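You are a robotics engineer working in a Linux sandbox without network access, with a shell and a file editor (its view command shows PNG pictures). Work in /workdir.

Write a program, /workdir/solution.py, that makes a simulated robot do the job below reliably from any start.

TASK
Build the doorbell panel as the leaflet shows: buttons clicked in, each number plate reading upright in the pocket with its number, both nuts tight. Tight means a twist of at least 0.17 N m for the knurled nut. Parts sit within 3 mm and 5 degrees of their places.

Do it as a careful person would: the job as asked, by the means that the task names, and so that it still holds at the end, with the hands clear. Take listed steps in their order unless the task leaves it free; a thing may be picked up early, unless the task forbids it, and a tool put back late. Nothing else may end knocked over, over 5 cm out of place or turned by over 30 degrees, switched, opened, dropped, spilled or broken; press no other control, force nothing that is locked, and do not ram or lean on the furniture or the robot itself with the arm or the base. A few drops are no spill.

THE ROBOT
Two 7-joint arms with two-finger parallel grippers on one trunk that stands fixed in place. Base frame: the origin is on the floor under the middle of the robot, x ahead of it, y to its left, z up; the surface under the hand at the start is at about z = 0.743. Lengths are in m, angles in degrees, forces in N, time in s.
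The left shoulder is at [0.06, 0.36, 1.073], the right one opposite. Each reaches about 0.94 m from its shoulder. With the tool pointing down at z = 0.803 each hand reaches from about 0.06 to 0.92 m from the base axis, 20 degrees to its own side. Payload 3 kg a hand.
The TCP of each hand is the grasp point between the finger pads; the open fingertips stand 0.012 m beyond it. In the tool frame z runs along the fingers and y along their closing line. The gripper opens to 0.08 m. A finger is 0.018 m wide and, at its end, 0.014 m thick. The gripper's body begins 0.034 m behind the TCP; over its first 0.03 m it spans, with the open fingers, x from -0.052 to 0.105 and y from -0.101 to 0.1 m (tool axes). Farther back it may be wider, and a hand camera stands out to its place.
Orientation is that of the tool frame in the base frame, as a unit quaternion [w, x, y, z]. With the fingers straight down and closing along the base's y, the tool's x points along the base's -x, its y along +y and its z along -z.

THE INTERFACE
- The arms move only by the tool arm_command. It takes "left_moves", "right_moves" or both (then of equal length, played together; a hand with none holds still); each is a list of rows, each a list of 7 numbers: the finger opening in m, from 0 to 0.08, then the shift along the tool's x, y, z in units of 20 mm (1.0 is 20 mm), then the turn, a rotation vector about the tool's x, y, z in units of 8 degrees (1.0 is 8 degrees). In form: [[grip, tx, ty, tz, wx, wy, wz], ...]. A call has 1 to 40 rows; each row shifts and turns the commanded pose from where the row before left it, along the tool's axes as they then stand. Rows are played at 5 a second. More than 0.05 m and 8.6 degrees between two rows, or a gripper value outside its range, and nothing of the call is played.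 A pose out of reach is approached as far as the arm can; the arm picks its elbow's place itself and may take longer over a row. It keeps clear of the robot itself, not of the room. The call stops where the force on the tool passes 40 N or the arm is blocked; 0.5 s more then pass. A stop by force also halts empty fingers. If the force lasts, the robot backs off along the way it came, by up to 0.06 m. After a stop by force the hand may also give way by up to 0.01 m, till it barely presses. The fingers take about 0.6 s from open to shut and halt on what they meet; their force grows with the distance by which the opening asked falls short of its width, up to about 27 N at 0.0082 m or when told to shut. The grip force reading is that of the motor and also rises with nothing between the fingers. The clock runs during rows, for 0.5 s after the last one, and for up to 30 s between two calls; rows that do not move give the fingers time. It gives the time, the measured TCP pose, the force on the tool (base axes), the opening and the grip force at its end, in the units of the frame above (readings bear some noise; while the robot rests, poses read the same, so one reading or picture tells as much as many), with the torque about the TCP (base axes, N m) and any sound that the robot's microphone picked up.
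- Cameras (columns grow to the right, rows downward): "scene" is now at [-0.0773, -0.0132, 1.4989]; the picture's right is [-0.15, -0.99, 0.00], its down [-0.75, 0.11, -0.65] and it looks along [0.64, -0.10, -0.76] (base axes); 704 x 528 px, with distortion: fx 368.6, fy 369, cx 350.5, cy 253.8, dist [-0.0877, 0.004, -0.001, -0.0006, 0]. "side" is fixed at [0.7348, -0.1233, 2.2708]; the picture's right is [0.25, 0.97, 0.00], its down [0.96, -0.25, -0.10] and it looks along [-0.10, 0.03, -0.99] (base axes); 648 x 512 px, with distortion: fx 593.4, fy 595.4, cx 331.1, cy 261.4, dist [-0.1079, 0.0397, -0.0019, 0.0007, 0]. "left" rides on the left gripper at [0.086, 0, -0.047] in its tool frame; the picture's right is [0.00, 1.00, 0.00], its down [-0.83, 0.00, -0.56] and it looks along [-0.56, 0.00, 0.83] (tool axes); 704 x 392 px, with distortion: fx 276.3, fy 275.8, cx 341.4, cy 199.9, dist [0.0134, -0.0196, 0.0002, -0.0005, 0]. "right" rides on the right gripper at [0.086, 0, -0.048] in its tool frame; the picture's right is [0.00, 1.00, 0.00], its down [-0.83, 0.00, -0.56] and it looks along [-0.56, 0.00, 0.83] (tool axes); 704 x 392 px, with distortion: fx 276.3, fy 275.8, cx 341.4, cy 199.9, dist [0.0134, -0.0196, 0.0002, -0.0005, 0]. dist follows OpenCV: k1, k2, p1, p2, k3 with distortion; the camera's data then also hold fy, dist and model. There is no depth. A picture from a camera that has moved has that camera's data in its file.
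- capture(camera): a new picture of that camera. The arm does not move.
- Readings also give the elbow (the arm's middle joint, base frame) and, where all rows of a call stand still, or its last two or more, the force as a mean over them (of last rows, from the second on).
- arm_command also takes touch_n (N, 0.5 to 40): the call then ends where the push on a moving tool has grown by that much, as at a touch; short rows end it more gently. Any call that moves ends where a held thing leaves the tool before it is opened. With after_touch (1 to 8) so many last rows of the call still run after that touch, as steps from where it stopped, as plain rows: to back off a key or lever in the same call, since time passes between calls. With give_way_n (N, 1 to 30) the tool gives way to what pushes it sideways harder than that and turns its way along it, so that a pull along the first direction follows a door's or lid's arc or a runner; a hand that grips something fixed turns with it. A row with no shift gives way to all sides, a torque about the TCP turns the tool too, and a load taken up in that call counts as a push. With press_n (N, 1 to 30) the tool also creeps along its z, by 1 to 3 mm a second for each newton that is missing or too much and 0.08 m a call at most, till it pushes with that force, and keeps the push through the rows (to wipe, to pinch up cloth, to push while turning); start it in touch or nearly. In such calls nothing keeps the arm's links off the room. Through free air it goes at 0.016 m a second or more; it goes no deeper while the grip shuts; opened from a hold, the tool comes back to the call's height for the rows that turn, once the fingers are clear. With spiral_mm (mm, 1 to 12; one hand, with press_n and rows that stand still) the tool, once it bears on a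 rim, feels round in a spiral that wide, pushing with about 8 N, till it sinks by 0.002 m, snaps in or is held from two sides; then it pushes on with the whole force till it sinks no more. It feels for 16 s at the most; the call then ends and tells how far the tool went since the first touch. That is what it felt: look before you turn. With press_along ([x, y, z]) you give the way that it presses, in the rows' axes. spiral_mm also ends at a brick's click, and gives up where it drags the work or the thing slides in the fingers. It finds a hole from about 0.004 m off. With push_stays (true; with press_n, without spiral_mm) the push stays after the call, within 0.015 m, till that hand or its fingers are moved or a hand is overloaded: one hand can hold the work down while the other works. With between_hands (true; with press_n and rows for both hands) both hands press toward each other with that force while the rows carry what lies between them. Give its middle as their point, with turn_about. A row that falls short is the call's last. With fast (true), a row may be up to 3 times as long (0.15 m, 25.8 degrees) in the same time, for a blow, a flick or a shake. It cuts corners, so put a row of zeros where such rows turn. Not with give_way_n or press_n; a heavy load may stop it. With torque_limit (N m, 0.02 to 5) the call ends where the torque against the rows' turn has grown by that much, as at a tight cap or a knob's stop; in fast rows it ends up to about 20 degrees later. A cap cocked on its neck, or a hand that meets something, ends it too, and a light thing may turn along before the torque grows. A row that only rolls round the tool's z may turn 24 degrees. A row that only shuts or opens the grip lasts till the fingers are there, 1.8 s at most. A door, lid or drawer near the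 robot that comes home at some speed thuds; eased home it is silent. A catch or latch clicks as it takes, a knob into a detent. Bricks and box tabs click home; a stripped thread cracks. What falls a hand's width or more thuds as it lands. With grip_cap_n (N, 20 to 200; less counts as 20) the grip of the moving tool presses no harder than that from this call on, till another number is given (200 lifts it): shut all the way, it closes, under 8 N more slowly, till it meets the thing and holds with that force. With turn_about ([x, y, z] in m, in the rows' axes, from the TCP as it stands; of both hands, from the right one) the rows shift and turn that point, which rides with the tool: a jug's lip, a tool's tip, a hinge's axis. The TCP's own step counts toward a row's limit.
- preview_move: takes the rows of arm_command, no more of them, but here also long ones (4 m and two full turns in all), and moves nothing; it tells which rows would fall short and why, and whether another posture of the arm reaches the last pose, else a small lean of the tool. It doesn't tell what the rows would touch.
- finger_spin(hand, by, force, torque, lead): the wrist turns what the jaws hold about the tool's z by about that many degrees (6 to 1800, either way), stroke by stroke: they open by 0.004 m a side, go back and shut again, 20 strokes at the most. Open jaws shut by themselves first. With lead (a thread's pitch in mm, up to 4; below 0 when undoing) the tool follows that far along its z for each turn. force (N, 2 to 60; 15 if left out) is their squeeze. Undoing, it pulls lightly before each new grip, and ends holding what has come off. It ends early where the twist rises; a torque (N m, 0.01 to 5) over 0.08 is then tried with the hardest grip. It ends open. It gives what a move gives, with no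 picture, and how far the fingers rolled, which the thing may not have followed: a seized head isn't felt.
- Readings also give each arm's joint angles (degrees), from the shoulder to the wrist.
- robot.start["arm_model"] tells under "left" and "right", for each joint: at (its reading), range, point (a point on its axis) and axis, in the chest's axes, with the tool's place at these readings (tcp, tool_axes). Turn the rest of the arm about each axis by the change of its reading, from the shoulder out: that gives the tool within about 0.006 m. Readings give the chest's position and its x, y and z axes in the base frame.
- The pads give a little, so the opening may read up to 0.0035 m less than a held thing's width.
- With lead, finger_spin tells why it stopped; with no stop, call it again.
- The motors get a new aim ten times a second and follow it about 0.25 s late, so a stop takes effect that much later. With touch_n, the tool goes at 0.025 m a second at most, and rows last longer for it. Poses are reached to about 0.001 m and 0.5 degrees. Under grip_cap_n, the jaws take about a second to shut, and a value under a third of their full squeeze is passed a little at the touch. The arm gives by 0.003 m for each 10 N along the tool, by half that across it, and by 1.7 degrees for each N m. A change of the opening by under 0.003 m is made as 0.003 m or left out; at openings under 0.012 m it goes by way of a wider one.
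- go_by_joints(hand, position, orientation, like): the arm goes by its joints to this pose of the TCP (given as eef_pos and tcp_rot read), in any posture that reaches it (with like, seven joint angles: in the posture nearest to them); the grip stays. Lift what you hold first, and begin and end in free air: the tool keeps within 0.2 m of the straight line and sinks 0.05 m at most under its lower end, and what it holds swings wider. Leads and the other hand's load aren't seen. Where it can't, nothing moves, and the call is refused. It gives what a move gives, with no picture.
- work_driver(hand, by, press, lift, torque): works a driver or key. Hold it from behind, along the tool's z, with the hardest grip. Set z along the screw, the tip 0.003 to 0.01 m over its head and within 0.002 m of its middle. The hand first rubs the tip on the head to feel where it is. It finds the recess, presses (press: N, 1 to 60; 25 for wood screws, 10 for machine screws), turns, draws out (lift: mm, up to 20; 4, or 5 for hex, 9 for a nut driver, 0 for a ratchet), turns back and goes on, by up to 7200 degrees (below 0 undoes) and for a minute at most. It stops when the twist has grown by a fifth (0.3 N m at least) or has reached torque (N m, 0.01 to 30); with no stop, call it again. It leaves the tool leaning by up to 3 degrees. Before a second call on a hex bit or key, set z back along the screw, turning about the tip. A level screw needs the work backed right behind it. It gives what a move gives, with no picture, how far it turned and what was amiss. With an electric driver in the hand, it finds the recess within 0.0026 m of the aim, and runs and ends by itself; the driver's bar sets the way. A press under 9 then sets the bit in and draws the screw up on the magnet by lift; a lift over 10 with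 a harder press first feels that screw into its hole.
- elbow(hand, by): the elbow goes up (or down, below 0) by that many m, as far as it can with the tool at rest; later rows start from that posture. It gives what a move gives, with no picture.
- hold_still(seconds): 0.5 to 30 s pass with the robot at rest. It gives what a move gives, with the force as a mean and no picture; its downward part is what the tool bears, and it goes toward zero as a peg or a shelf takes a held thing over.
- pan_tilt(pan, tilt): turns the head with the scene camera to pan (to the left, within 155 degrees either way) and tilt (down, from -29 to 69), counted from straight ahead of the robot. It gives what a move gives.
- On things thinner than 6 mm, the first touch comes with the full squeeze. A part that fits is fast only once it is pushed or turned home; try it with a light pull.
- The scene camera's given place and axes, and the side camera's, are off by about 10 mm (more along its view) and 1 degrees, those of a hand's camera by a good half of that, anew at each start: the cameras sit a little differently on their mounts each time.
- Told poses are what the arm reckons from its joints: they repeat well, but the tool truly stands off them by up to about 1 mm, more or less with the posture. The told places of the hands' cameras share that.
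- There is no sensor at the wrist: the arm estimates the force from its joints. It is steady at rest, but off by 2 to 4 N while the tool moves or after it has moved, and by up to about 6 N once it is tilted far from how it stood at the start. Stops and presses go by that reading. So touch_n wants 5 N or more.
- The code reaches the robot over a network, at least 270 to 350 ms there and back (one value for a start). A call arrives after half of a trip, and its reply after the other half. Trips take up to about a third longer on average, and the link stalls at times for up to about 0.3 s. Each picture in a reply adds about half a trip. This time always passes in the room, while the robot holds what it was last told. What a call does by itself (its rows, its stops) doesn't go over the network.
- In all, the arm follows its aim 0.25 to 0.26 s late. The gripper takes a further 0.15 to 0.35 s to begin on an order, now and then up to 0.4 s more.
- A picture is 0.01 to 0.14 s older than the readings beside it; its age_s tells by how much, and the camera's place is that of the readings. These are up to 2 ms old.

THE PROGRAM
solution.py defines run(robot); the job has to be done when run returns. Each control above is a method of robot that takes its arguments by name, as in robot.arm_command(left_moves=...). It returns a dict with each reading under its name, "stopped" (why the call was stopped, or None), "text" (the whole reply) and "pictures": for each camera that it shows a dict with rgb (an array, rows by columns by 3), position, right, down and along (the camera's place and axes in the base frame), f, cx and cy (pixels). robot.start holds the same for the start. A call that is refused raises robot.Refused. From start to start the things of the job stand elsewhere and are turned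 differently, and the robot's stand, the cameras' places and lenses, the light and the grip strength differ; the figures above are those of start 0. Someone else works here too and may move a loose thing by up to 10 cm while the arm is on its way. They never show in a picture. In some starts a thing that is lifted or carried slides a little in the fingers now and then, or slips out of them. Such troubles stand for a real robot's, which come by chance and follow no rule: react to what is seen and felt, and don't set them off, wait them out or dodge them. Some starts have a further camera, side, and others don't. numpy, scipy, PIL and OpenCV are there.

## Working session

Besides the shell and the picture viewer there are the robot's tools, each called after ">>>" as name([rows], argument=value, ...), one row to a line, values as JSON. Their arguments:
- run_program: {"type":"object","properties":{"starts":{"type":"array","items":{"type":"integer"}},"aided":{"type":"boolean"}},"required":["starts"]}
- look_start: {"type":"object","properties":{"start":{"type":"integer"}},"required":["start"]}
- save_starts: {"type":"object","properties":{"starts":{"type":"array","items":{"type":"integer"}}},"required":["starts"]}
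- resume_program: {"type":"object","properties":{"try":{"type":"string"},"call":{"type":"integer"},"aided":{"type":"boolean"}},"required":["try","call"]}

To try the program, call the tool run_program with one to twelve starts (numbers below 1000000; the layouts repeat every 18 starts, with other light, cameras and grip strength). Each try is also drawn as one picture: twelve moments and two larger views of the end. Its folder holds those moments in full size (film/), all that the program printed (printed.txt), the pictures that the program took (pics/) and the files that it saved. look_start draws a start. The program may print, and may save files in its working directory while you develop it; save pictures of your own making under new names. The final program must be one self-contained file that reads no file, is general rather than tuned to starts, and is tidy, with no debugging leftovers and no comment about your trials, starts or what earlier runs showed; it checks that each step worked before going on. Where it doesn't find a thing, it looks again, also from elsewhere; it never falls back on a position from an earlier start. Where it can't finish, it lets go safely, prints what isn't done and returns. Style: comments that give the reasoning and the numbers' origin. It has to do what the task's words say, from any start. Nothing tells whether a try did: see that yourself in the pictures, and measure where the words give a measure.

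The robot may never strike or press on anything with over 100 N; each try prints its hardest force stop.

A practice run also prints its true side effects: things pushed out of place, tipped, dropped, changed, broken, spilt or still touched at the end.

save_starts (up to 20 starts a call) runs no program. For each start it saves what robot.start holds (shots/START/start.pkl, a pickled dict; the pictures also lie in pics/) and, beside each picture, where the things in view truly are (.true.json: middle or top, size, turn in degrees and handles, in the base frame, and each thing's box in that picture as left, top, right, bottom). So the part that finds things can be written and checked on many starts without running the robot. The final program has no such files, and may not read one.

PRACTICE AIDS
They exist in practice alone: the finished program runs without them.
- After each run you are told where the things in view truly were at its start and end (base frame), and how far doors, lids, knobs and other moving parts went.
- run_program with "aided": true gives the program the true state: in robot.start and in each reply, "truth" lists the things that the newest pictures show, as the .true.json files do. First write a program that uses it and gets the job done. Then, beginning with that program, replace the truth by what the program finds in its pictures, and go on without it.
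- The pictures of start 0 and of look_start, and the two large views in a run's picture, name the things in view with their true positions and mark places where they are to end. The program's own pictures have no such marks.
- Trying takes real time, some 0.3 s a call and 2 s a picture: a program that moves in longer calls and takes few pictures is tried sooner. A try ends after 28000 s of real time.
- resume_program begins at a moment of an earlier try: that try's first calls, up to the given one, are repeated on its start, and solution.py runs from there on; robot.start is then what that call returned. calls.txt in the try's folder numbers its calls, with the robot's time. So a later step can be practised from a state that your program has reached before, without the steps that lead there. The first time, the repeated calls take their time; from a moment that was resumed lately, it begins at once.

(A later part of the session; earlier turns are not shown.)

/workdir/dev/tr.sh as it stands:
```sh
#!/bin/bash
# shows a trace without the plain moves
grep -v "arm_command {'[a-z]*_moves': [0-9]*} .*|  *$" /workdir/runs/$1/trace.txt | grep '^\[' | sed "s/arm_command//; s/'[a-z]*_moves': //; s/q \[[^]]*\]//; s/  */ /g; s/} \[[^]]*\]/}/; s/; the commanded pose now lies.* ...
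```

```bash
cd /workdir && cat > dev/seg.sh <<'EOF'
#!/bin/bash
# seg.sh run from to [width]: a stretch of a trace, shortened
awk -v a=$2 -v b=$3 '/^\[/{n=substr($1,2)+0} n>=a && n<=b' /workdir/runs/$1/trace.txt | sed -E "s/arm_command//; s/'[a-z]*_moves': //; s/ +/ /g; s/; the commanded pose (is now the measured one|now lies.*got)//; s/the force on the tool changed by as much as was asked/touch/; s/ \((left|right) hand\)//; s/'hand': //" | ( [ -z "$Q" ] && sed -E "s/q \[[^]]*\]//" || cat ) | cut -c1-${4:-200}
EOF
chmod +x dev/seg.sh; bash dev/tr.sh 023_start15 150 | awk '/STEP 13/{p=1} p' | grep -E "inspect|PLAN|set down|TROUBLE" | head -16; echo; dev/seg.sh 023_start13 217 240; echo; Q=1 dev/seg.sh 023_start13 34 38 300
```

```text
[416 857s] inspect plate 5 2 [ 374. -133.9 -22.1] tilt 0 q 0.84 [(1.3, 0), (1.27, 0), (0.92, 100), (1.24, 2)]
[416 857s] PLAN plate 5 right ('stage', 21, 10, np.float64(0.06))
[421 867s] set down [ 0.02 -0.17 -0.0125] heading 0 tilt 0
[431 890s] inspect plate 5 2 [ 19.9 -171. -22. ] tilt 0 q 0.83 [(1.29, 0), (1.26, 0), (0.9, 100), (1.23, 4)]
[431 890s] PLAN plate 5 left ('stage', 0, 0, np.float64(0.06))
[436 901s] set down [ 0.045 -0.145 -0.0133] heading 20 tilt 0
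[437 904s] TROUBLE the plate 5 slipped out of the fingers
[451 935s] inspect plate 5 2 [ 45.5 -144.9 -22.1] tilt 0 q 0.86 [(1.31, 0), (1.29, 0), (0.92, 100), (1.25, 1)]
[451 935s] PLAN plate 5 right ('stage', 20, 0, np.float64(0.06))
[456 946s] set down [ 0.02 -0.17 -0.0134] heading 0 tilt 0
[466 966s] inspect plate 5 2 [ 20.2 -170.5 -22. ] tilt 0 q 0.85 [(1.32, 0), (1.29, 0), (0.91, 180), (1.25, 1)]
[466 966s] PLAN plate 5 left ('stage', 0, 0, np.float64(0.06))
[471 977s] set down [ 0.02 -0.17 -0.0132] heading 0 tilt 0
[480 992s] inspect plate 5 2 [ 19.3 -169.1 -22.1] tilt 0 q 0.81 [(1.27, 0), (1.26, 0), (0.85, 180), (1.21, 1)]
[480 992s] PLAN plate 5 left ('stage', 0, 0, np.float64(0.06))
[485 1003s] set down [ 0.02 -0.17 -0.0128] heading 0 tilt 0

[217 453s] {1} [0.4934, -0.597, 0.7882] F [-0.9, -0.6, -0.7] gap 0.0198 0.1  | 
[218 454s] {4} [0.4932, -0.5969, 0.8074] F [0.1, -1.0, -1.1] gap 0.0198 0.1  | 
[219 456s] {1} [0.4934, -0.5969, 0.8074] F [0.1, -1.0, -1.2] gap 0.0 22.4  | 
[220 458s] {3} [0.4931, -0.5969, 0.8064] F [0.1, -1.0, -0.4] gap 0.0 22.0  | 
[221 460s] {8, 'touch_n': 6} [0.4936, -0.597, 0.7997] F [0.5, 0.0, 0.6] gap 0.0 22.4  | {'stopped in row 6': "touch"}
[221 460s] top 6 [-0.2328 0.3492 2.0502] None
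[222 462s] {6, 'touch_n': 10} [0.4935, -0.5974, 0.7989] F [1.1, -0.4, -1.7] gap 0.0 22.0  | {'heard': 'snap', 'stopped in row 5': "touch"}
[222 462s] top 10 [0.129 0.5467 1.2501] snap
[223 463s] {4} [0.493, -0.5974, 0.8189] F [-0.8, 0.0, -1.3] gap 0.0 21.7  | 
[224 466s] {5} [0.4933, -0.597, 0.8134] F [-0.8, -0.3, 0.3] gap 0.02 0.0  | 
[225 468s] {5, 'touch_n': 10} [0.4935, -0.5967, 0.7876] F [0.9, 1.5, 0.2] gap 0.02 0.1  | 
[226 470s] {1} [0.4934, -0.5967, 0.7878] F [0.7, 0.8, 1.0] gap 0.0148 28.3  | 
[227 471s] {4, 'touch_n': 6} [0.4933, -0.5967, 0.7887] F [-2.5, 0.5, 2.4] gap 0.0148 27.8  | {'heard': 'pop', 'stopped in row 2': "touch"}
[228 473s] {3, 'touch_n': 20} [0.4935, -0.5966, 0.7888] F [-4.5, 0.0, 2.7] gap 0.0148 28.1  | 
[229 475s] {1} [0.4933, -0.5966, 0.7889] F [-0.5, 0.3, -0.4] gap 0.0198 0.0  | 
[230 477s] {4} [0.494, -0.5982, 0.8063] F [0.6, -0.3, -1.5] gap 0.0198 0.1  | 
[231 478s] {1} [0.494, -0.5981, 0.8062] F [0.6, -0.3, -1.4] gap 0.0 21.9  | 
[232 480s] {3} [0.4931, -0.5966, 0.8063] F [0.2, -0.8, -0.8] gap 0.0 21.8  | 
[233 482s] {8, 'touch_n': 6} [0.4934, -0.5967, 0.7995] F [-0.5, -1.5, 0.6] gap 0.0 21.9  | {'stopped in row 6': "touch"}
[233 482s] top 6 [-0.318 -0.0011 1.8502] None
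[234 485s] {9, 'touch_n': 30} [0.4938, -0.5966, 0.7984] F [-0.5, 1.1, 4.5] gap 0.0 22.1  | {'heard': 'snap', 'stopped in row 8': "touch"}
[234 485s] top 30 [-0.6628 0.2255 0.7503] snap
[235 486s] {4} [0.4928, -0.5968, 0.8172] F [-0.9, -0.4, -0.1] gap 0.0 21.9  | 
[235 486s] === STEP 7 button
[236 489s] {8} [0.5279, -0.5986, 0.9388] F [-1.0, 0.5, -1.5] gap 0.0796 0.0  | 
[238 492s] {4} [0.5254, -0.5967, 0.8726] F [-2.0, -0.8, -2.1] gap 0.0796 0.1  | 
[239 492s] PANEL [ 0.0966 -0.4202 0.1637 0.0002 -0. -0.2621]
[240 495s] {11} [0.8336, -0.3927, 0.8758] F [-1.7, -1.0, -2.7] gap 0.0796 0.1  | 

[34 71s] {11} [0.3934, -0.4793, 0.9032] F [1.9, 3.5, -0.5] gap 0.0799 0.0 q [70, 72, 3, 41, -60, 36, -75] | 
[36 76s] {16} [0.3842, -0.4637, 0.9014] F [-0.8, 2.1, -0.9] gap 0.0799 0.1 q [70, 65, 2, 52, -53, 34, -30] | {'left hand out of reach, approached as far as the arm can': 'row 13 (row 13: the arm would meet the other arm; short by 0.001 m and 4.0 degrees)'}
[37 77s] {5} [0.3842, -0.4637, 0.9013] F [-0.9, 1.9, -1.0] gap 0.0799 0.1 q [70, 65, 2, 52, -53, 34, -30] | {'left hand out of reach, approached as far as the arm can': 'row 2 (row 2: the arm would meet the other arm; short by 0.002 m and 5.0 degrees)'}
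[38 78s] {5} [0.3842, -0.4637, 0.9013] F [-0.7, 1.9, -0.9] gap 0.0799 0.0 q [70, 65, 2, 52, -53, 34, -30] | {'left hand out of reach, approached as far as the arm can': 'row 2 (row 2: the arm would meet the other arm; short by 0.002 m and 5.0 degrees)'}
[38 78s] look_at the left arm didn't get there: it fell short
```

```bash
cd /workdir && dev/seg.sh 023_start14 514 528; echo; dev/seg.sh 023_start16 620 720 220 | grep -E "spin|spun|top|TWIST|inserted|spiral|torque_limit|PANEL"
```

```text
[514 1032s] {4} [0.5984, 0.1197, 0.8335] F [-0.5, -0.4, -1.8] gap 0.0129 33.1  | 
[515 1035s] {16, 'touch_n': 10} [0.5984, 0.1205, 0.8174] F [0.4, 0.6, 0.4] gap 0.0129 32.5  | {'stopped in row 11': "touch"}
[515 1035s] inserted face plate short 14.5 [-0.945 0.2235]
[516 1036s] {4} [0.598, 0.1187, 0.8339] F [0.6, 0.0, -2.8] gap 0.0129 33.1  | 
[517 1036s] SLIP 2.0
[519 1040s] {17, 'touch_n': 10} [0.5991, 0.1204, 0.8189] F [0.3, 0.7, -2.0] gap 0.0129 33.5  | {'stopped in row 11': "touch"}
[519 1040s] inserted face plate short 14.0 [-0.7682 0.9083]
[520 1044s] {3, 'press_n': 10, 'spiral_mm': 1.5} [0.5984, 0.1197, 0.8115] F [1.1, 0.9, -2.6] gap 0.0129 32.9  | {'the left tool went since the first touch': '[-0.0007, 0.0001, -0.0072]', 'stopped in r
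[520 1044s] spiral 1.5 short 6.6 [-0.1525 0.1359]
[521 1062s] {3, 'press_n': 10, 'spiral_mm': 3.5} [0.5988, 0.1179, 0.7983] F [6.1, 3.4, 3.7] gap 0.0129 33.0  | {'the left tool went since the first touch': '[-0.0003, -0.0023, -0.0047]'}
[521 1062s] spiral 3.5 short -6.3 [1.6746 0.3363]
[522 1064s] {1} [0.5988, 0.118, 0.7984] F [0.3, 0.2, -0.6] gap 0.0178 0.0  | 
[523 1066s] {5} [0.5962, 0.1155, 0.8191] F [-0.2, 0.2, -0.1] gap 0.0178 0.1  | {'heard': 'pop'}
[524 1068s] {1} [0.5962, 0.1156, 0.819] F [-0.5, 0.1, 0.1] gap 0.0 25.9  | 
[525 1069s] {3} [0.5983, 0.1194, 0.8216] F [0.5, -0.7, 0.0] gap 0.0 25.7  | 
[526 1071s] {8, 'touch_n': 6} [0.5983, 0.1198, 0.8122] F [0.3, 0.6, 0.2] gap 0.0 25.4  | {'stopped in row 7': "touch"}
[526 1071s] top 6 [-0.2626 -0.2018 -0.0203] None
[527 1073s] {4} [0.5981, 0.12, 0.8321] F [0.9, -0.5, -0.1] gap 0.0 25.2  | 
[527 1073s] === STEP 18 nut
[528 1075s] {6} [0.6427, 0.126, 0.9425] F [0.6, -0.1, -0.3] gap 0.0801 0.0  | 

[621 1416s] finger_spin {'right', 'by': 1800, 'lead': 1.0, 'torque': 0.30000000000000004} [0.6165, 0.2079, 0.7969] F [0.4, 1.6, 1.7] gap 0.0364 0.1  | {'fingers rolled': '684.0', 'strokes': '7'}
[621 1416s] spun [ 6.2826 -4.2724 14.7184]
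[626 1425s] {9, 'touch_n': 8} [0.6214, 0.2152, 0.8055] F [-1.1, 0.4, 2.4] gap 0.0134 0.8  | {'stopped in row 7': "touch"}
[626 1425s] top 8 [-0.585 0.3075 3.3279] None
[629 1430s] {4, 'touch_n': 10} [0.6213, 0.2149, 0.8057] F [0.7, 1.3, 3.3] gap 0.0344 0.1  | {'stopped in row 4': "touch"}
[630 1434s] finger_spin {'right', 'by': 1800, 'lead': 1.0, 'torque': 0.30000000000000004} [0.6213, 0.215, 0.8057] F [0.9, 1.3, 2.5] gap 0.0 0.8  | {'fingers rolled': '0.0', 'strokes': '0'}
[630 1434s] spun [-0.3247 1.1711 23.5276]
[635 1442s] {9, 'touch_n': 8} [0.6213, 0.2148, 0.8058] F [-0.8, 0.8, 2.6] gap 0.013 0.1  | {'stopped in row 6': "touch"}
[635 1442s] top 8 [-0.1956 0.1707 3.6273] None
[639 1510s] finger_spin {'right', 'by': 1800, 'lead': 1.0, 'torque': 0.30000000000000004} [0.6163, 0.2083, 0.7958] F [0.1, 1.4, 1.4] gap 0.0372 0.0  | {'fingers rolled': '685.0', 'strokes': '7'}
[639 1510s] spun [ 5.8639 -4.4344 13.6191]
[644 1519s] {9, 'touch_n': 8} [0.6208, 0.215, 0.8039] F [0.1, -0.3, 2.6] gap 0.0133 0.2  | {'stopped in row 7': "touch"}
[644 1519s] top 8 [-0.4444 -0.3088 1.7278] None
[649 1530s] {20, 'torque_limit': 0.27} [0.6239, 0.2108, 0.7954] F [-0.3, -11.0, 2.6] gap 0.0232 28.0  | 
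[650 1533s] TWIST None -80.03375008725345
[654 1608s] finger_spin {'right', 'by': 1800, 'lead': 1.0, 'torque': 0.30000000000000004} [0.6157, 0.2081, 0.7961] F [0.2, 1.1, 0.8] gap 0.0365 0.0  | {'fingers rolled': '1050.0', 'strokes': '7'}
[654 1608s] spun [ 6.0075 -5.0504 13.919 ]
[659 1620s] {9, 'touch_n': 8} [0.6209, 0.2152, 0.804] F [-0.1, 0.4, 0.4] gap 0.0126 0.0  | {'stopped in row 9': "touch"}
[659 1620s] top 8 [-0.634 -0.1906 1.828 ] None
[662 1626s] {5, 'touch_n': 10} [0.6221, 0.2145, 0.8033] F [-0.2, 0.0, 0.6] gap 0.0336 0.3  | {'stopped in row 5': "touch"}
[664 1632s] {20, 'torque_limit': 0.27} [0.6225, 0.214, 0.804] F [0.0, 0.2, 3.4] gap 0.0 21.5  | 
[665 1634s] TWIST None -79.7951060842706
[669 1678s] finger_spin {'right', 'by': 1800, 'lead': 1.0, 'torque': 0.30000000000000004} [0.6196, 0.21, 0.7971] F [-0.5, 1.3, 1.6] gap 0.0371 0.0  | {'fingers rolled': '103.0', 'strokes': '5'}
[669 1678s] spun [ 4.4814 -0.9899 14.9205]
[674 1688s] {9, 'touch_n': 8} [0.6217, 0.2149, 0.8028] F [0.0, -0.5, 2.1] gap 0.0132 0.0  | {'stopped in row 8': "touch"}
[674 1688s] top 8 [-0.2625 0.5777 0.6273] None
[679 1696s] {20, 'torque_limit': 0.27} [0.6203, 0.2151, 0.796] F [-1.1, 0.7, 1.2] gap 0.0232 28.1  | {'stopped in row 4': 'the torque grew by the amount asked'}
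[680 1698s] TWIST stopped in row 4: the torque grew by the amount asked -7.026253731993904
[685 1705s] PANEL [ 3.8476 1.4315 2.8558 -0.0002 -0.0004 1.7097]
[716 1780s] {12, 'touch_n': 6} [0.6884, -0.0281, 0.7999] F [-2.2, 0.0, 1.8] gap 0.0232 27.6  | {'stopped in row 12': "touch"}
[716 1780s] inserted nut short -1.2 [-0.0402 0.5095]
```

```bash
cd /workdir && Q=1 dev/seg.sh 023_start16 603 620 260 | grep -vE "^\S+ \S+ (top|SLIP)"; grep -h "spun" runs/023_start{0,2,3,5,6,8,10,13,14,17}/trace.txt | awk '{gsub(/[][]/," "); printf "(%.1f %.1f) ", $4,$5}'; echo; grep -h "finger_spin" runs/023_start*/trace.txt | sed -E "s/.*'hand': '(.).*q (\[[^]]*\]).*rolled': '([0-9]+).*/\1\2\3/; s/ //g" | tr '\n' ' '
```

```text
[604 1253s] {13, 'touch_n': 10} [0.6202, 0.2155, 0.8117] F [0.3, 0.2, 1.4] gap 0.0232 28.1 q [46, 75, -2, 35, 2, 70, 55] | {'stopped in row 11': "touch"}
[604 1253s] inserted nut short 10.5 [-0.9551 -0.023 ]
[605 1260s] {3, 'press_n': 10, 'spiral_mm': 1.5} [0.6218, 0.2145, 0.8004] F [0.5, 1.2, 3.1] gap 0.0232 27.6 q [46, 77, -2, 34, 2, 69, 55] | {'the right tool went since the first touch': '[0.0018, -0.0008, -0.0112]', 'stopped in row 3': 'it sank and bears again
[605 1260s] spiral 1.5 short -0.8 [0.1722 1.4744]
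[606 1261s] {1} [0.6218, 0.2145, 0.8004] F [0.3, 0.6, 2.2] gap 0.0283 0.0 q [46, 77, -2, 34, 2, 69, 55] | 
[607 1265s] {17} [0.6218, 0.2144, 0.8168] F [0.0, 0.6, 1.7] gap 0.0283 0.1 q [42, 75, 9, 35, -10, 71, -42] | 
[608 1267s] {1} [0.6218, 0.2144, 0.8168] F [0.1, 0.6, 1.6] gap 0.0343 0.1 q [42, 75, 9, 35, -10, 71, -42] | 
[609 1268s] {4, 'touch_n': 10} [0.6207, 0.2148, 0.8014] F [0.4, 0.4, 1.6] gap 0.0343 0.0 q [43, 78, 9, 32, -10, 71, -43] | 
[610 1332s] finger_spin {'right', 'by': 1800, 'lead': 1.0, 'torque': 0.30000000000000004} [0.6181, 0.2149, 0.7953] F [-0.3, 0.7, 2.0] gap 0.0375 0.0 q [66, 94, -86, 34, 90, 83, 118] | {'fingers rolled': '545.0', 'strokes': '9'}
[610 1332s] spun [-0.54 -2.0263 13.1285]
[611 1338s] {25} [0.6218, 0.2155, 0.8286] F [0.6, 0.8, 1.7] gap 0.0375 0.1 q [54, 77, -25, 32, 25, 74, -50] | 
[612 1340s] go_by_joints {'right'} [0.6216, 0.2142, 0.8292] F [-0.1, 0.7, 2.2] gap 0.0375 0.0 q [46, 73, -1, 37, 0, 70, -45] | 
[613 1342s] {3} [0.6203, 0.2153, 0.8171] F [0.1, 0.8, 2.5] gap 0.0375 0.1 q [46, 75, -1, 35, 1, 70, -45] | 
[614 1343s] {3} [0.6213, 0.2145, 0.812] F [-0.1, 1.5, 1.7] gap 0.0375 0.0 q [46, 74, -1, 36, 1, 69, -46] | 
[615 1344s] {1} [0.6213, 0.2144, 0.812] F [-0.1, 1.5, 1.7] gap 0.0134 0.1 q [46, 74, -1, 36, 1, 69, -46] | 
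[616 1346s] {3} [0.6212, 0.2144, 0.811] F [-0.2, 2.0, 1.7] gap 0.0134 0.1 q [46, 75, -1, 36, 1, 69, -46] | 
[617 1348s] {9, 'touch_n': 8} [0.6212, 0.214, 0.8074] F [-0.3, 1.6, 2.2] gap 0.0136 0.6 q [46, 75, -1, 36, 1, 69, -45] | {'stopped in row 6': "touch"}
[618 1350s] {5} [0.6207, 0.215, 0.8171] F [1.0, 1.2, 1.6] gap 0.0134 0.1 q [46, 74, 0, 37, 0, 69, -45] | 
[619 1351s] {1} [0.6207, 0.215, 0.817] F [0.9, 1.1, 1.6] gap 0.0344 0.1 q [46, 74, 0, 37, 0, 69, -45] | 
[620 1353s] {4, 'touch_n': 10} [0.6215, 0.2144, 0.7993] F [0.3, 0.2, 3.0] gap 0.0344 0.0 q [46, 80, 0, 27, 0, 73, -45] | 
(0.7 0.2) (1.1 0.1) (0.1 0.5) (0.7 0.0) (0.4 0.9) (0.8 0.9) (1.7 -0.4) (0.8 -0.0) (-0.5 0.3) (0.4 -0.7) (0.9 -0.9) (0.1 -1.2) (-0.2 0.3) (0.2 -0.5) (0.1 -0.1) (0.1 -0.1) (0.6 0.8) (-0.1 0.2) (0.7 -1.9) (0.1 -1.7) (1.1 0.7) (1.5 0.5) (1.6 -1.1) (2.0 -1.6) (-0.1 -0.4) (0.6 -0.6) (0.0 -0.5) (-0.6 -0.2) (1.0 -0.7) (0.4 -0.6) (0.7 0.0) (0.6 -0.6) (-1.9 0.3) (-1.1 0.0) (-0.7 -0.1) (-1.2 0.9) (-1.4 0.9) (0.2 0.3) (0.7 0.3) (-0.3 0.3) (0.6 -0.2) 
r[52,39,-17,106,18,38,114]1070 r[50,39,-15,106,16,38,115]1070 r[40,30,-26,124,24,31,119]1080 r[40,30,-25,124,25,31,118]1080 r[53,55,-16,76,16,51,107]1060 r[50,54,-12,77,13,50,109]1060 r[38,43,-18,98,19,41,114]1070 r[38,44,-18,98,20,41,114]1070 r[23,27,-28,134,30,25,114]1080 r[27,29,-32,133,33,26,113]1080 r[12,27,-43,141,45,25,114]1090 r[11,27,-42,140,46,26,113]1090 r[56,66,-8,53,8,62,103]1050 r[56,65,-7,56,8,59,103]1050 r[56,66,-7,55,7,60,103]1050 r[49,44,-17,98,18,42,114]1070 r[49,44,-16,98,17,40,116]1070 r[66,94,-86,34,90,83,118]545 r[44,70,4,46,-3,63,-21]684 r[44,78,7,32,-7,71,-43]0 r[43,72,6,44,-6,64,-19]685 r[49,71,-8,45,8,64,103]1050 r[38,76,19,38,-19,69,-106]103 l[5,62,38,74,-41,57,-197]1160 l[17,57,20,76,-22,52,-89]1042 r[54,45,-12,95,12,41,118]1070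 r[55,45,-14,95,15,41,117]1070 r[48,36,-25,116,26,34,119]1080 r[47,36,-24,116,26,32,118]1080 r[56,50,-10,85,11,46,109]1060 r[56,50,-10,85,11,46,110]1060 r[52,38,-25,111,27,36,119]1080 r[52,39,-24,111,27,36,119]1080 r[41,50,-12,84,14,48,108]1060 r[42,50,-14,85,15,46,108]1060 r[31,39,-20,107,23,38,111]1070 r[31,40,-20,107,22,38,110]1070 r[53,57,-14,70,14,55,110]1060 r[51,56,-11,71,11,53,110]1060 r[40,43,-18,96,18,43,115]1070 r[40,44,-18,96,18,42,115]1070 r[46,58,-9,70,10,52,101]1050 r[47,58,-10,70,10,52,101]1050 r[39,47,-20,94,21,43,114]1070 r[37,47,-18,94,20,43,114]1070 r[50,65,-10,57,10,59,102]1050 r[50,64,-9,58,9,58,102]1050 r[42,44,-16,98,19,40,114]1070 r[43,44,-17,98,19,40,113]1070 
```

```bash
cd /workdir && ls && ls dev src && wc -l src/*.py && cat src/60_job.py
```

```text
dev
pics
runs
shots
solution.py
src
start0
tmp
dev:
ba.py
ba2.py
ba_lin.py
base0.py
build.py
ed.py
fing.py
layouts.py
lib.py
logger.py
m_close.py
m_elbow.py
m_gather.py
m_nut.py
m_phys.py
mem.sh
mont.py
prep.py
report.py
room.py
room2.py
room3.py
seg.sh
setup.py
t_acc.py
t_cal0.py
t_cal1.py
t_col.py
t_col2.py
t_dims.py
t_dims2.py
t_dry.py
t_find.py
t_null.py
t_panel.py
t_plan.py
t_shift.py
tr.sh
vis0.py

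src:
10_geometry.py
20_view.py
22_colour.py
25_calibration.py
30_shapes.py
32_fit.py
34_find.py
36_bench.py
40_arm.py
45_motion.py
50_plan.py
60_job.py
   160 src/10_geometry.py
   230 src/20_view.py
    76 src/22_colour.py
    61 src/25_calibration.py
   148 src/30_shapes.py
    36 src/32_fit.py
   166 src/34_find.py
    94 src/36_bench.py
   170 src/40_arm.py
   300 src/45_motion.py
   185 src/50_plan.py
   426 src/60_job.py
  2052 total
# ======================================================================================
# The job
# ======================================================================================

def seat_at(shape, place, floor=FLOOR):
    return pose([*place, floor + shape.height / 2])


FACE_TOP = 2.5 * MM
# In the leaflet's order: the kind of part, and its pose once it is fitted.
STEPS = ([(SPEAKER, seat_at(SPEAKER, SPEAKER_WELL))]
         + [(BUTTON, seat_at(BUTTON, socket)) for socket in SOCKETS]
         + [(plate, seat_at(plate, pocket)) for plate, pocket in zip(PLATES, POCKETS)]
         + [(FACE_PLATE, seat_at(FACE_PLATE, (0, 0), 0))]
         + [(NUT, seat_at(NUT, stud, FACE_TOP)) for stud in STUDS])

# Distance, yaw, pitch and roll of the looks at the panel. They vary all four, so that an
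# error in the camera's mount can't pass for one in the panel's place.
CALIBRATION_LOOKS = [(0.24, 0, 20, 0), (0.17, 0, 15, 0), (0.17, -45, 5, 20), (0.14, -90, 10, 0), (0.20, -90, 35, 0),
                     (0.17, 0, 40, -20), (0.17, 45, 5, -20), (0.14, 90, 10, 0), (0.20, 90, 35, 0), (0.13, 0, 10, 0)]
SURVEY = np.array([(side * x, way * y + 0.02, MAT_Z) for side in (1, -1)
                   for x, way in ((0.25, 1), (0.45, -1)) for y in (-0.15, 0, 0.15)])
FEEL_SPEED = 0.012  # m/s: the arm stops 0.25 s late, which then adds under 10 N
TOUCH, FIRM_TOUCH = 6, 10  # above the 2 to 4 N by which the force reading is off
CLICK = 30  # push fits take up to about 25 N
CLICK_TRAVEL = 1.7 * MM  # a button rests this far from its seat till it clicks
THREAD_START = 7 * MM  # a nut slides down its stud till it is this far from its seat
TIGHT = 0.17 + 0.10  # N m: what is asked, and what the torque reading is off by


class Job:
    def __init__(self, robot):
        self.robot, self.room = robot, Room()
        self.inventory = Inventory(self.room)
        self.arms = []  # those that are calibrated
        self.troubles = 0  # in the present step
        self.pusher = None  # the arm that may have shifted the panel since it was last measured

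    # ---- Getting to know the bench ----

    def find_panel(self):
        """The panel's rough pose in the base frame."""
        ahead = shift(0.45, 0, PANEL_HEIGHT_GUESS) @ turn(Z, -90)
        pictures = self.robot.start["pictures"]
        for pan in (0, 35, -35, None):
            score, panel = max((match_panel(View(picture), ahead, 0.95, np.arange(-90, 91, 6), 5 * MM)
                                for picture in pictures.values()), key=lambda match: match[0])
            log('panel', score) #dev
            if score > 0.47:
                return panel
            if pan is not None:
                self.robot.pan_tilt(pan=pan, tilt=50)
                pictures = self.robot.capture(camera="scene")["pictures"]
        raise Trouble("the back panel is nowhere to be seen")

    def calibrate(self, arm):
        """Tells whether the arm got enough looks at the panel to work with."""
        goals = [arm.viewpoint((0.025, 0, 0), *look) for look in CALIBRATION_LOOKS[:2]]
        if goals[0] is None or goals[1] is None:
            return False
        for look in CALIBRATION_LOOKS:
            view = self.look_at(arm, (0.025, 0, 0), *look)
            if view and arm.calibration.add(view):
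                self.room.margin = 15 * MM
        log('calibrated', arm.side, len(arm.calibration.sightings), arm.calibration.values * 1000) #dev
        return len(arm.calibration.sightings) >= 5

    def set_up(self):
        panel = self.find_panel()
        arms = sorted((Arm(self.robot, side, self.room, panel) for side in ("left", "right")),
                      key=lambda arm: length(arm.shoulder))
        arms[0].other, arms[1].other = arms[1], arms[0]
        for arm in arms:
            arm.choose_rest()
        for arm in arms:
            arm.calibration = Calibration(arms[0].panel)
            arm.ready = self.calibrate(arm)
            if arm.ready:
                self.arms.append(arm)
                if self.room.leaflet is None:
                    views = [self.look_at(arm, (x, 0.17, 0), 0.3, 0, -10) for x in (-0.08, 0.08)]
                    self.room.leaflet = find_leaflet(views) if all(views) else None
                    log('leaflet', self.room.leaflet is not None and self.room.leaflet[:2, [3, 0]].T.ravel()) #dev
            arm.calibration.sightings = []
        if not self.arms:
            raise Trouble("neither arm gets a good look at the panel")
        self.inventory.search(self.survey(SURVEY if self.arms[-1].side == "right" else np.roll(SURVEY, 6, 0)), BENCH)

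    @staticmethod
    def look_at(arm, target, *how):
        """A picture of the target, or None if the arm can't get a view of it."""
        goal = arm.viewpoint(target, *how)
        if goal is None:
            return None
        arm.grip = OPEN
        try:
            arm.travel(goal)
        except Trouble as trouble:
            log('look_at', trouble) #dev
            return None
        return arm.look()

    def nearest_first(self, place):
        return sorted(self.arms, key=lambda arm: length(arm.shoulder - place))

    def survey(self, targets, yaw=0):
        views = []
        for target in targets:
            arm = self.nearest_first(target)[0]
            views.append(self.look_at(arm, target, 0.25, yaw, 20))
        return list(filter(None, views))

    def hunt(self, shape, near, rounds):
        """Looks for lost parts: around a place first, then everywhere, then from other sides."""
        x, y = grid(np.arange(-0.45, 0.46, 0.18), [-0.14, 0.01, 0.16])
        targets = np.c_[x, y, 0 * x + MAT_Z]
        groups = np.split(targets[np.argsort(length(targets - near))], 6)
        for yaw, group in itertools.islice(itertools.product((0, 50, -50), groups), rounds):
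            views = self.survey(group, yaw) if self.inventory.missing(shape) else []
            if views:
                keep('hunt', Part(shape, pose(near)), views) #dev
                self.inventory.search(views, [group.min(0)[:2] - 0.15, group.max(0)[:2] + 0.15])

    def track_panel(self):
        """Measures the panel anew by its outline, or by that of the face plate on it."""
        views = list(filter(None, [self.look_at(self.pusher, (0.025, 0, 0), *look) for look in CALIBRATION_LOOKS[:2]]))
        cover = shift(z=FACE_TOP * any(part.shape is FACE_PLATE for part in self.inventory.fitted))
        if views:
            frame = refine(BACK_PANEL, cover @ self.inventory.panel, views, LEVEL, (8, 4, 2.5, 1.5))
            self.inventory.move_panel(shift(z=-frame[2, 3]) @ frame)
            log('PANEL', difference(np.eye(4), frame) * [1000, 1000, 1000, 57, 57, 57]); keep('panel', Part(FACE_PLATE, frame), views) #dev
        self.pusher = None

    # ---- Taking a part ----

    def inspect(self, arm, part):
        """Measures the part and its neighbours from close by; after a trouble, from another side."""
        shape, views = part.shape, []
        distance = 0.22 if shape is FACE_PLATE else 0.15
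        yaw = arm.easy_heading(part.place) + (0, 25, -25)[self.troubles % 3]
        for turned, pitch, roll in ((0, 15, -20), (0, 15, 20), (-70, -5, 0), (70, -5, 0)):
            views += filter(None, [self.look_at(arm, part.place, distance, yaw + turned, pitch, roll)])
            for twin in self.inventory.fitted:
                self.inventory.blank(twin, views[-1:] if twin.shape is shape else [])
            if len(views) > 1:
                part.frame = locate(shape, part.place, views, 2 if len(views) < 3 else 4)
                goodness = quality(shape, part.frame, views)
                log('inspect', shape.name, len(views), (part.place * 1000).round(1), 'tilt %.0f q %.2f' % (part.tilt, goodness), locate.fits) #dev
                if goodness < POSSIBLE_FIT / 2 or (goodness > SURE_FIT and part.tilt < 1):
                    break
        keep('inspect', part, views) #dev
        if len(views) < 2 or min(quality(shape, part.frame, each) for each in (views, views[-2:])) < GOOD_FIT:
            self.inventory.loose.remove(part)
            self.inventory.refuted.append(part)
            raise Trouble(f"the {shape.name} isn't where it was")
        if shape in PLATES:
            reading = legibility(part.frame, views)
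            log('legibility', reading) #dev
            part.frame = part.frame @ turn(Z, 180 * (reading < 0))
            if part.tilt < 3 and abs(reading) < 0.25 - 0.1 * self.troubles:
                raise Trouble(f"the label of {shape.name} can't be read")
        self.inventory.update_around(part, views)

    def choose_move(self, arms, part, seat):
        """The move that brings the part on, or None. Without a seat it goes to a free place."""
        for arm in arms if seat is not None else []:
            move = direct_move(arm, self.inventory, part, seat)
            if move:
                return move
        return min(filter(None, (staging_move(arm, self.inventory, part) for arm in arms)),
                   key=lambda move: move.cost, default=None)

    def pick(self, part, move):
        arm, shape = move.arm, part.shape
        arm.grip = move.opening
        arm.travel(move.grasp @ shift(z=-APPROACH), move.grasp)
        # Someone may have moved it meanwhile. Poor light mustn't stop the job, so the test eases.
        last, easing = [arm.look()], 0.15 * part.troubles
        edges, colours = edge_match(shape, part.frame[None], last)[0], colour_match(shape, part.frame[None], last)[0][0]
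        log('last look edge %.2f colour %.2f' % (edges, colours)); keep('last', part, last) #dev
        if edges < (0.25 if shape is FACE_PLATE else 0.4) - easing or colours < -easing:
            raise Trouble(f"the {shape.name} has been moved")
        for force in (TOUCH + 2, FIRM_TOUCH):
            if not arm.glide(move.grasp, touch_n=force):
                break
        log('at grasp', difference(move.grasp, arm.tool)[:3] * 1000, force) #dev
        if apart(arm.tool, move.grasp)[0] > 2.5 * MM:
            raise Trouble(f"the fingers met something on their way to the {shape.name}")
        part.held = squared(shape, inverse(arm.tool) @ part.frame)
        arm.set_grip(0)
        # The jaws stood 7 to 14 mm wider than the part, and the pads give by up to 3.5 mm.
        if not 2 * MM < move.opening - arm.read("finger_gap") < 20 * MM or arm.read("finger_gap") < 8 * MM:
            arm.set_grip(move.opening)
            raise Trouble(f"the fingers didn't close on the {shape.name}")
        self.inventory.loose.remove(part)
        arm.part = part
        arm.rise(0.02)
        chaos(self, arm, move) #dev

    # ---- Letting go of it ----

    @staticmethod
    def release(arm, spare):
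        arm.part = None
        arm.set_grip(arm.read("finger_gap") + spare)

    def set_down(self, arm):
        part = arm.part
        goal = set_down_pose(arm, self.inventory, part, part.held)[0]
        if goal is None:
            raise Trouble(f"there is no place to set the {part.shape.name} down")
        log('set down', goal[:3, 3], 'heading %.0f tilt %.0f' % (heading(goal), angle_between((goal @ part.held)[:3, 2], Z))) #dev
        arm.travel(shift(z=0.015) @ goal, goal)
        arm.glide(goal, touch_n=TOUCH + 2)
        keep('down', part, [arm.look()], part.held) #dev
        self.release(arm, 14 * MM)
        self.inventory.loose.append(part)
        arm.rise(0.03)

    @staticmethod
    def measure_slip(arm):
        """Finds by a picture how far the held part has slid down in the fingers."""
        part, slips = arm.part, np.arange(-4, 10.1, 0.5) * MM
        slip = slips[np.argmax(likeness(part.shape, shift(z=-slips) @ part.frame, [arm.look()]))]
        log('SLIP', slip * 1000); keep('hover', part, [arm.look()], part.held) #dev
        if abs(slip) > 1.6 * MM:
            part.held = shift(z=slip) @ part.held

    def insert(self, arm, seat):
        """Lowers the held part into its seat, feeling for the opening if it meets the rim."""
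        part, shape = arm.part, arm.part.shape
        goal = seat_pose(arm, self.inventory, part, part.held, seat)
        if goal is None:
            raise Trouble(f"the seat of the {shape.name} is out of reach")
        # Heights over the seat: of the first contact, and of where its own weight takes the part.
        entry = {FACE_PLATE: STUD_TOP, NUT: STUD_TOP - FACE_TOP}.get(shape, -FLOOR)
        stop = {BUTTON: CLICK_TRAVEL, NUT: THREAD_START}.get(shape, 0)

        def lower(force):
            arm.glide(shift(z=stop - 3 * MM) @ goal, FEEL_SPEED, touch_n=force)
            log('inserted', shape.name, 'short %.1f' % ((part.place[2] - seat[2, 3] - stop) * 1000), difference(goal, arm.tool)[:2] * 1000) #dev

        def short():
            return part.place[2] - seat[2, 3] - stop > 2.5 * MM

        arm.travel(shift(z=entry + 0.025) @ goal, goal)
        arm.glide(shift(z=entry + 0.01) @ goal)
        lower(FIRM_TOUCH if shape is FACE_PLATE else TOUCH)
        if short():
            arm.glide(shift(z=entry + 0.012) @ goal)
            self.measure_slip(arm)
            lower(FIRM_TOUCH)
        for width in (1.5, 3.5, 3.5):
            if short():
                self.pusher = arm
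                arm.send(np.zeros((3, 6)), press_n=FIRM_TOUCH, spiral_mm=width)
                log('spiral', width, 'short %.1f' % ((part.place[2] - seat[2, 3] - stop) * 1000), difference(goal, arm.tool)[:2] * 1000) #dev
        if short():
            keep('stuck', part, [arm.look()], part.held) #dev
            raise Trouble(f"the {shape.name} doesn't go into its place")

    # ---- Making sure that it sits ----

    @staticmethod
    def feel_top(arm, top, force, opening=0.0):
        """Pushes on a top with the fingertips. Returns how much higher than expected it is."""
        goal = aim(top + TIP * Z, heading(arm.aimed))
        if arm.grip != opening:
            arm.rise(goal[2, 3] + 0.01 - arm.aimed[2, 3])
            arm.set_grip(opening)
            arm.glide(shift(z=9 * MM) @ goal)
        # The arm gives by 0.3 mm for each newton.
        arm.glide(shift(z=-3 * MM - 0.35 * MM * force) @ goal, FEEL_SPEED, touch_n=force)
        log('top', force, difference(goal, arm.tool)[:3] * 1000, arm.reading.get("heard")) #dev
        return arm.tool[2, 3] - goal[2, 3]

    def press_home(self, arm, part, seat):
        """Tells whether the part's top ends at the right height."""
        shape = part.shape
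        top = placed(seat, [[*shape.handle[:2], shape.height / 2]])[0]
        proud = self.feel_top(arm, top, TOUCH)
        if proud > 2 * MM:
            proud = self.feel_top(arm, top, FIRM_TOUCH)
        for force in (CLICK, CLICK + 6):
            if shape is BUTTON and -2.5 * MM < proud < 4 * MM and not arm.reading.get("heard"):
                proud = self.feel_top(arm, top, force)
        return -2.5 * MM < proud < (1.2 * MM if shape is BUTTON else 2 * MM)

    def tighten(self, arm, part, seat):
        """Spins the nut down its stud. Tells whether it ends on the face plate."""
        # It went on where the stud truly is, give or take the play of its hole.
        aside = (part.place - seat[:3, 3]) * [1, 1, 0]
        middle = seat[:3, 3] + aside - unit(aside) * min(length(aside) / 2, 0.5 * MM)
        facing = arm.easy_heading(middle) + 45  # which leaves the wrist room to turn clockwise
        proud, idle = THREAD_START, 0

        def straddle():
            arm.go(aim(middle + (TIP + 0.023) * Z, facing), aim(middle + TIP * Z, facing))
            arm.set_grip(34 * MM)
            # The fingertips have to pass over the number plates.
            arm.glide(aim(middle + (TIP + max(proud, 1.5 * MM)) * Z, facing), touch_n=FIRM_TOUCH)

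        while idle < 3:
            straddle()
            arm.call("finger_spin", hand=arm.side, by=1800, lead=1.0, torque=TIGHT + 0.03)
            arm.grip = float(arm.read("finger_gap"))
            log('spun', (arm.tool[:3, 3] - seat[:3, 3]) * 1000) #dev
            arm.go(aim(middle + (TIP + 0.023) * Z, facing), aim(middle + TIP * Z, facing))
            # The fingers stay apart for the stud's end.
            before, proud = proud, self.feel_top(arm, middle + NUT.height / 2 * Z, TOUCH + 2, 13 * MM)
            idle += proud > before - MM
            if abs(proud) < 2 * MM:
                straddle()
                arm.set_grip(0)
                stop = arm.send([[0, 0, 0, 0, 0, 0.5]] * 20, torque_limit=TIGHT)
                arm.set_grip(34 * MM)
                log('TWIST', stop, heading(arm.tool) - facing) #dev
                if "torque" in (stop or ""):
                    return True
        if abs(proud) < 2 * MM:
            print("A nut is as tight as the fingers get it; the wrist didn't confirm the torque.")
        return abs(proud) < 2 * MM

    def secure(self, arm, seat):
        """Lets go of the inserted part and brings it home. If that fails, it is taken out again."""
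        part, grasp = arm.part, arm.aimed
        for _ in range(3):
            self.release(arm, 5 * MM)
            opening = arm.grip
            home = (self.tighten if part.shape is NUT else self.press_home)(arm, part, seat)
            arm.rise(0.02)
            if home:
                break
            self.pusher, arm.grip = arm, opening
            arm.go(shift(z=0.025) @ grasp, grasp)
            arm.glide(grasp, touch_n=FIRM_TOUCH)
            arm.set_grip(0)
            arm.part = part
            if not arm.rise(0.015, touch_n=TOUCH):  # if it is fast already, it takes 11 N to lift the panel with it
                raise Trouble(f"the {part.shape.name} doesn't sit in its place")
            arm.glide(grasp, touch_n=2 * FIRM_TOUCH)
        else:
            print(f"Not done: the {part.shape.name} is fast, but short of its seat.")
            self.release(arm, 5 * MM)
            arm.rise(0.03)
        self.inventory.fitted.append(Part(part.shape, seat))

    # ---- One step of the leaflet ----

    def bring(self, part, seat):
        """Carries the part once. Tells whether it is fitted now."""
        arms = self.nearest_first(part.place)
        planned = self.choose_move(arms, part, seat)
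        arm = planned.arm if planned else arms[0]
        self.inspect(arm, part)
        move = self.choose_move([arm], part, seat)
        log('PLAN', part.shape.name, arm.side, move and ('direct' if move.direct else 'stage', round(heading(move.grasp)), round(angle_between(move.grasp[:3, 2], -Z)), round(move.opening, 4))) #dev
        if not move:
            gaps = {other: other.distance(placed(part.frame, part.shape.hull)).min()
                    for other in self.inventory.loose if other is not part}
            if seat is not None and not planned and min(gaps.values(), default=1) < 0.04:
                self.bring(min(gaps, key=lambda other: gaps[other] + 0.01 * RANDOM.random()), None)
            raise Trouble(f"there is no way to grasp the {part.shape.name}")
        self.pick(part, move)
        if move.direct:
            self.insert(arm, seat)
            self.secure(arm, seat)
        else:
            self.set_down(arm)
        return move.direct

    def fit(self, shape, seat):
        def at_hand():
            return [part for part in self.inventory.loose if part.shape is shape]

        part, self.troubles = Part(shape, np.eye(4)), 0
        for _ in range(18):
            try:
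                for arm in self.arms:
                    if arm.part:
                        self.set_down(arm)
                if self.pusher:
                    self.track_panel()
                self.hunt(shape, part.place, 18 if not at_hand() else 2 if self.troubles else 0)
                if not at_hand():
                    break
                part = min(at_hand(), key=lambda part: part.troubles // 2 + length(part.place[:2] - STAGE))
                if self.bring(part, self.inventory.panel @ seat):
                    return
            except Trouble as trouble:
                log('TROUBLE', trouble) #dev
                part.troubles, self.troubles = part.troubles + 1, self.troubles + 1
                if self.troubles > 8:
                    raise
                for arm in self.arms:
                    if not arm.part and arm.lowest(arm.tool) < CRUISE - 0.02:
                        arm.rise(0.03)
        raise Trouble(f"the {shape.name} " + ("can't be brought to its place" if at_hand() else "is nowhere to be seen"))

    def finish(self):
        """Puts down what a hand still holds, and draws both hands back."""
        for arm in self.arms:
            try:
                if arm.part:
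                    arm.glide(lowered(arm.part.shape, arm.part.frame) @ inverse(arm.part.held), touch_n=FIRM_TOUCH)
                    self.release(arm, 5 * MM)
                arm.park()
            except Trouble as trouble:
                print(f"The {arm.side} hand stays over the bench: {trouble}.")
                arm.rise(max(0.0, CRUISE - arm.lowest(arm.tool)), touch_n=FIRM_TOUCH)


def run(robot):
    job, done = Job(robot), 0
    try:
        resumed = resume(job) #dev
        if resumed is not None: done, job.set_up = resumed, lambda: None #dev
        job.set_up()
        for shape, seat in STEPS[done:]:
            checkpoint(job, done) #dev
            job.fit(shape, seat)
            done += 1
    except (Trouble, robot.Refused) as trouble:
        print(f"Stopped: {trouble}. Not fitted: {', '.join(shape.name for shape, _ in STEPS[done:])}.")
    final_look(job) #dev
    job.finish()
```

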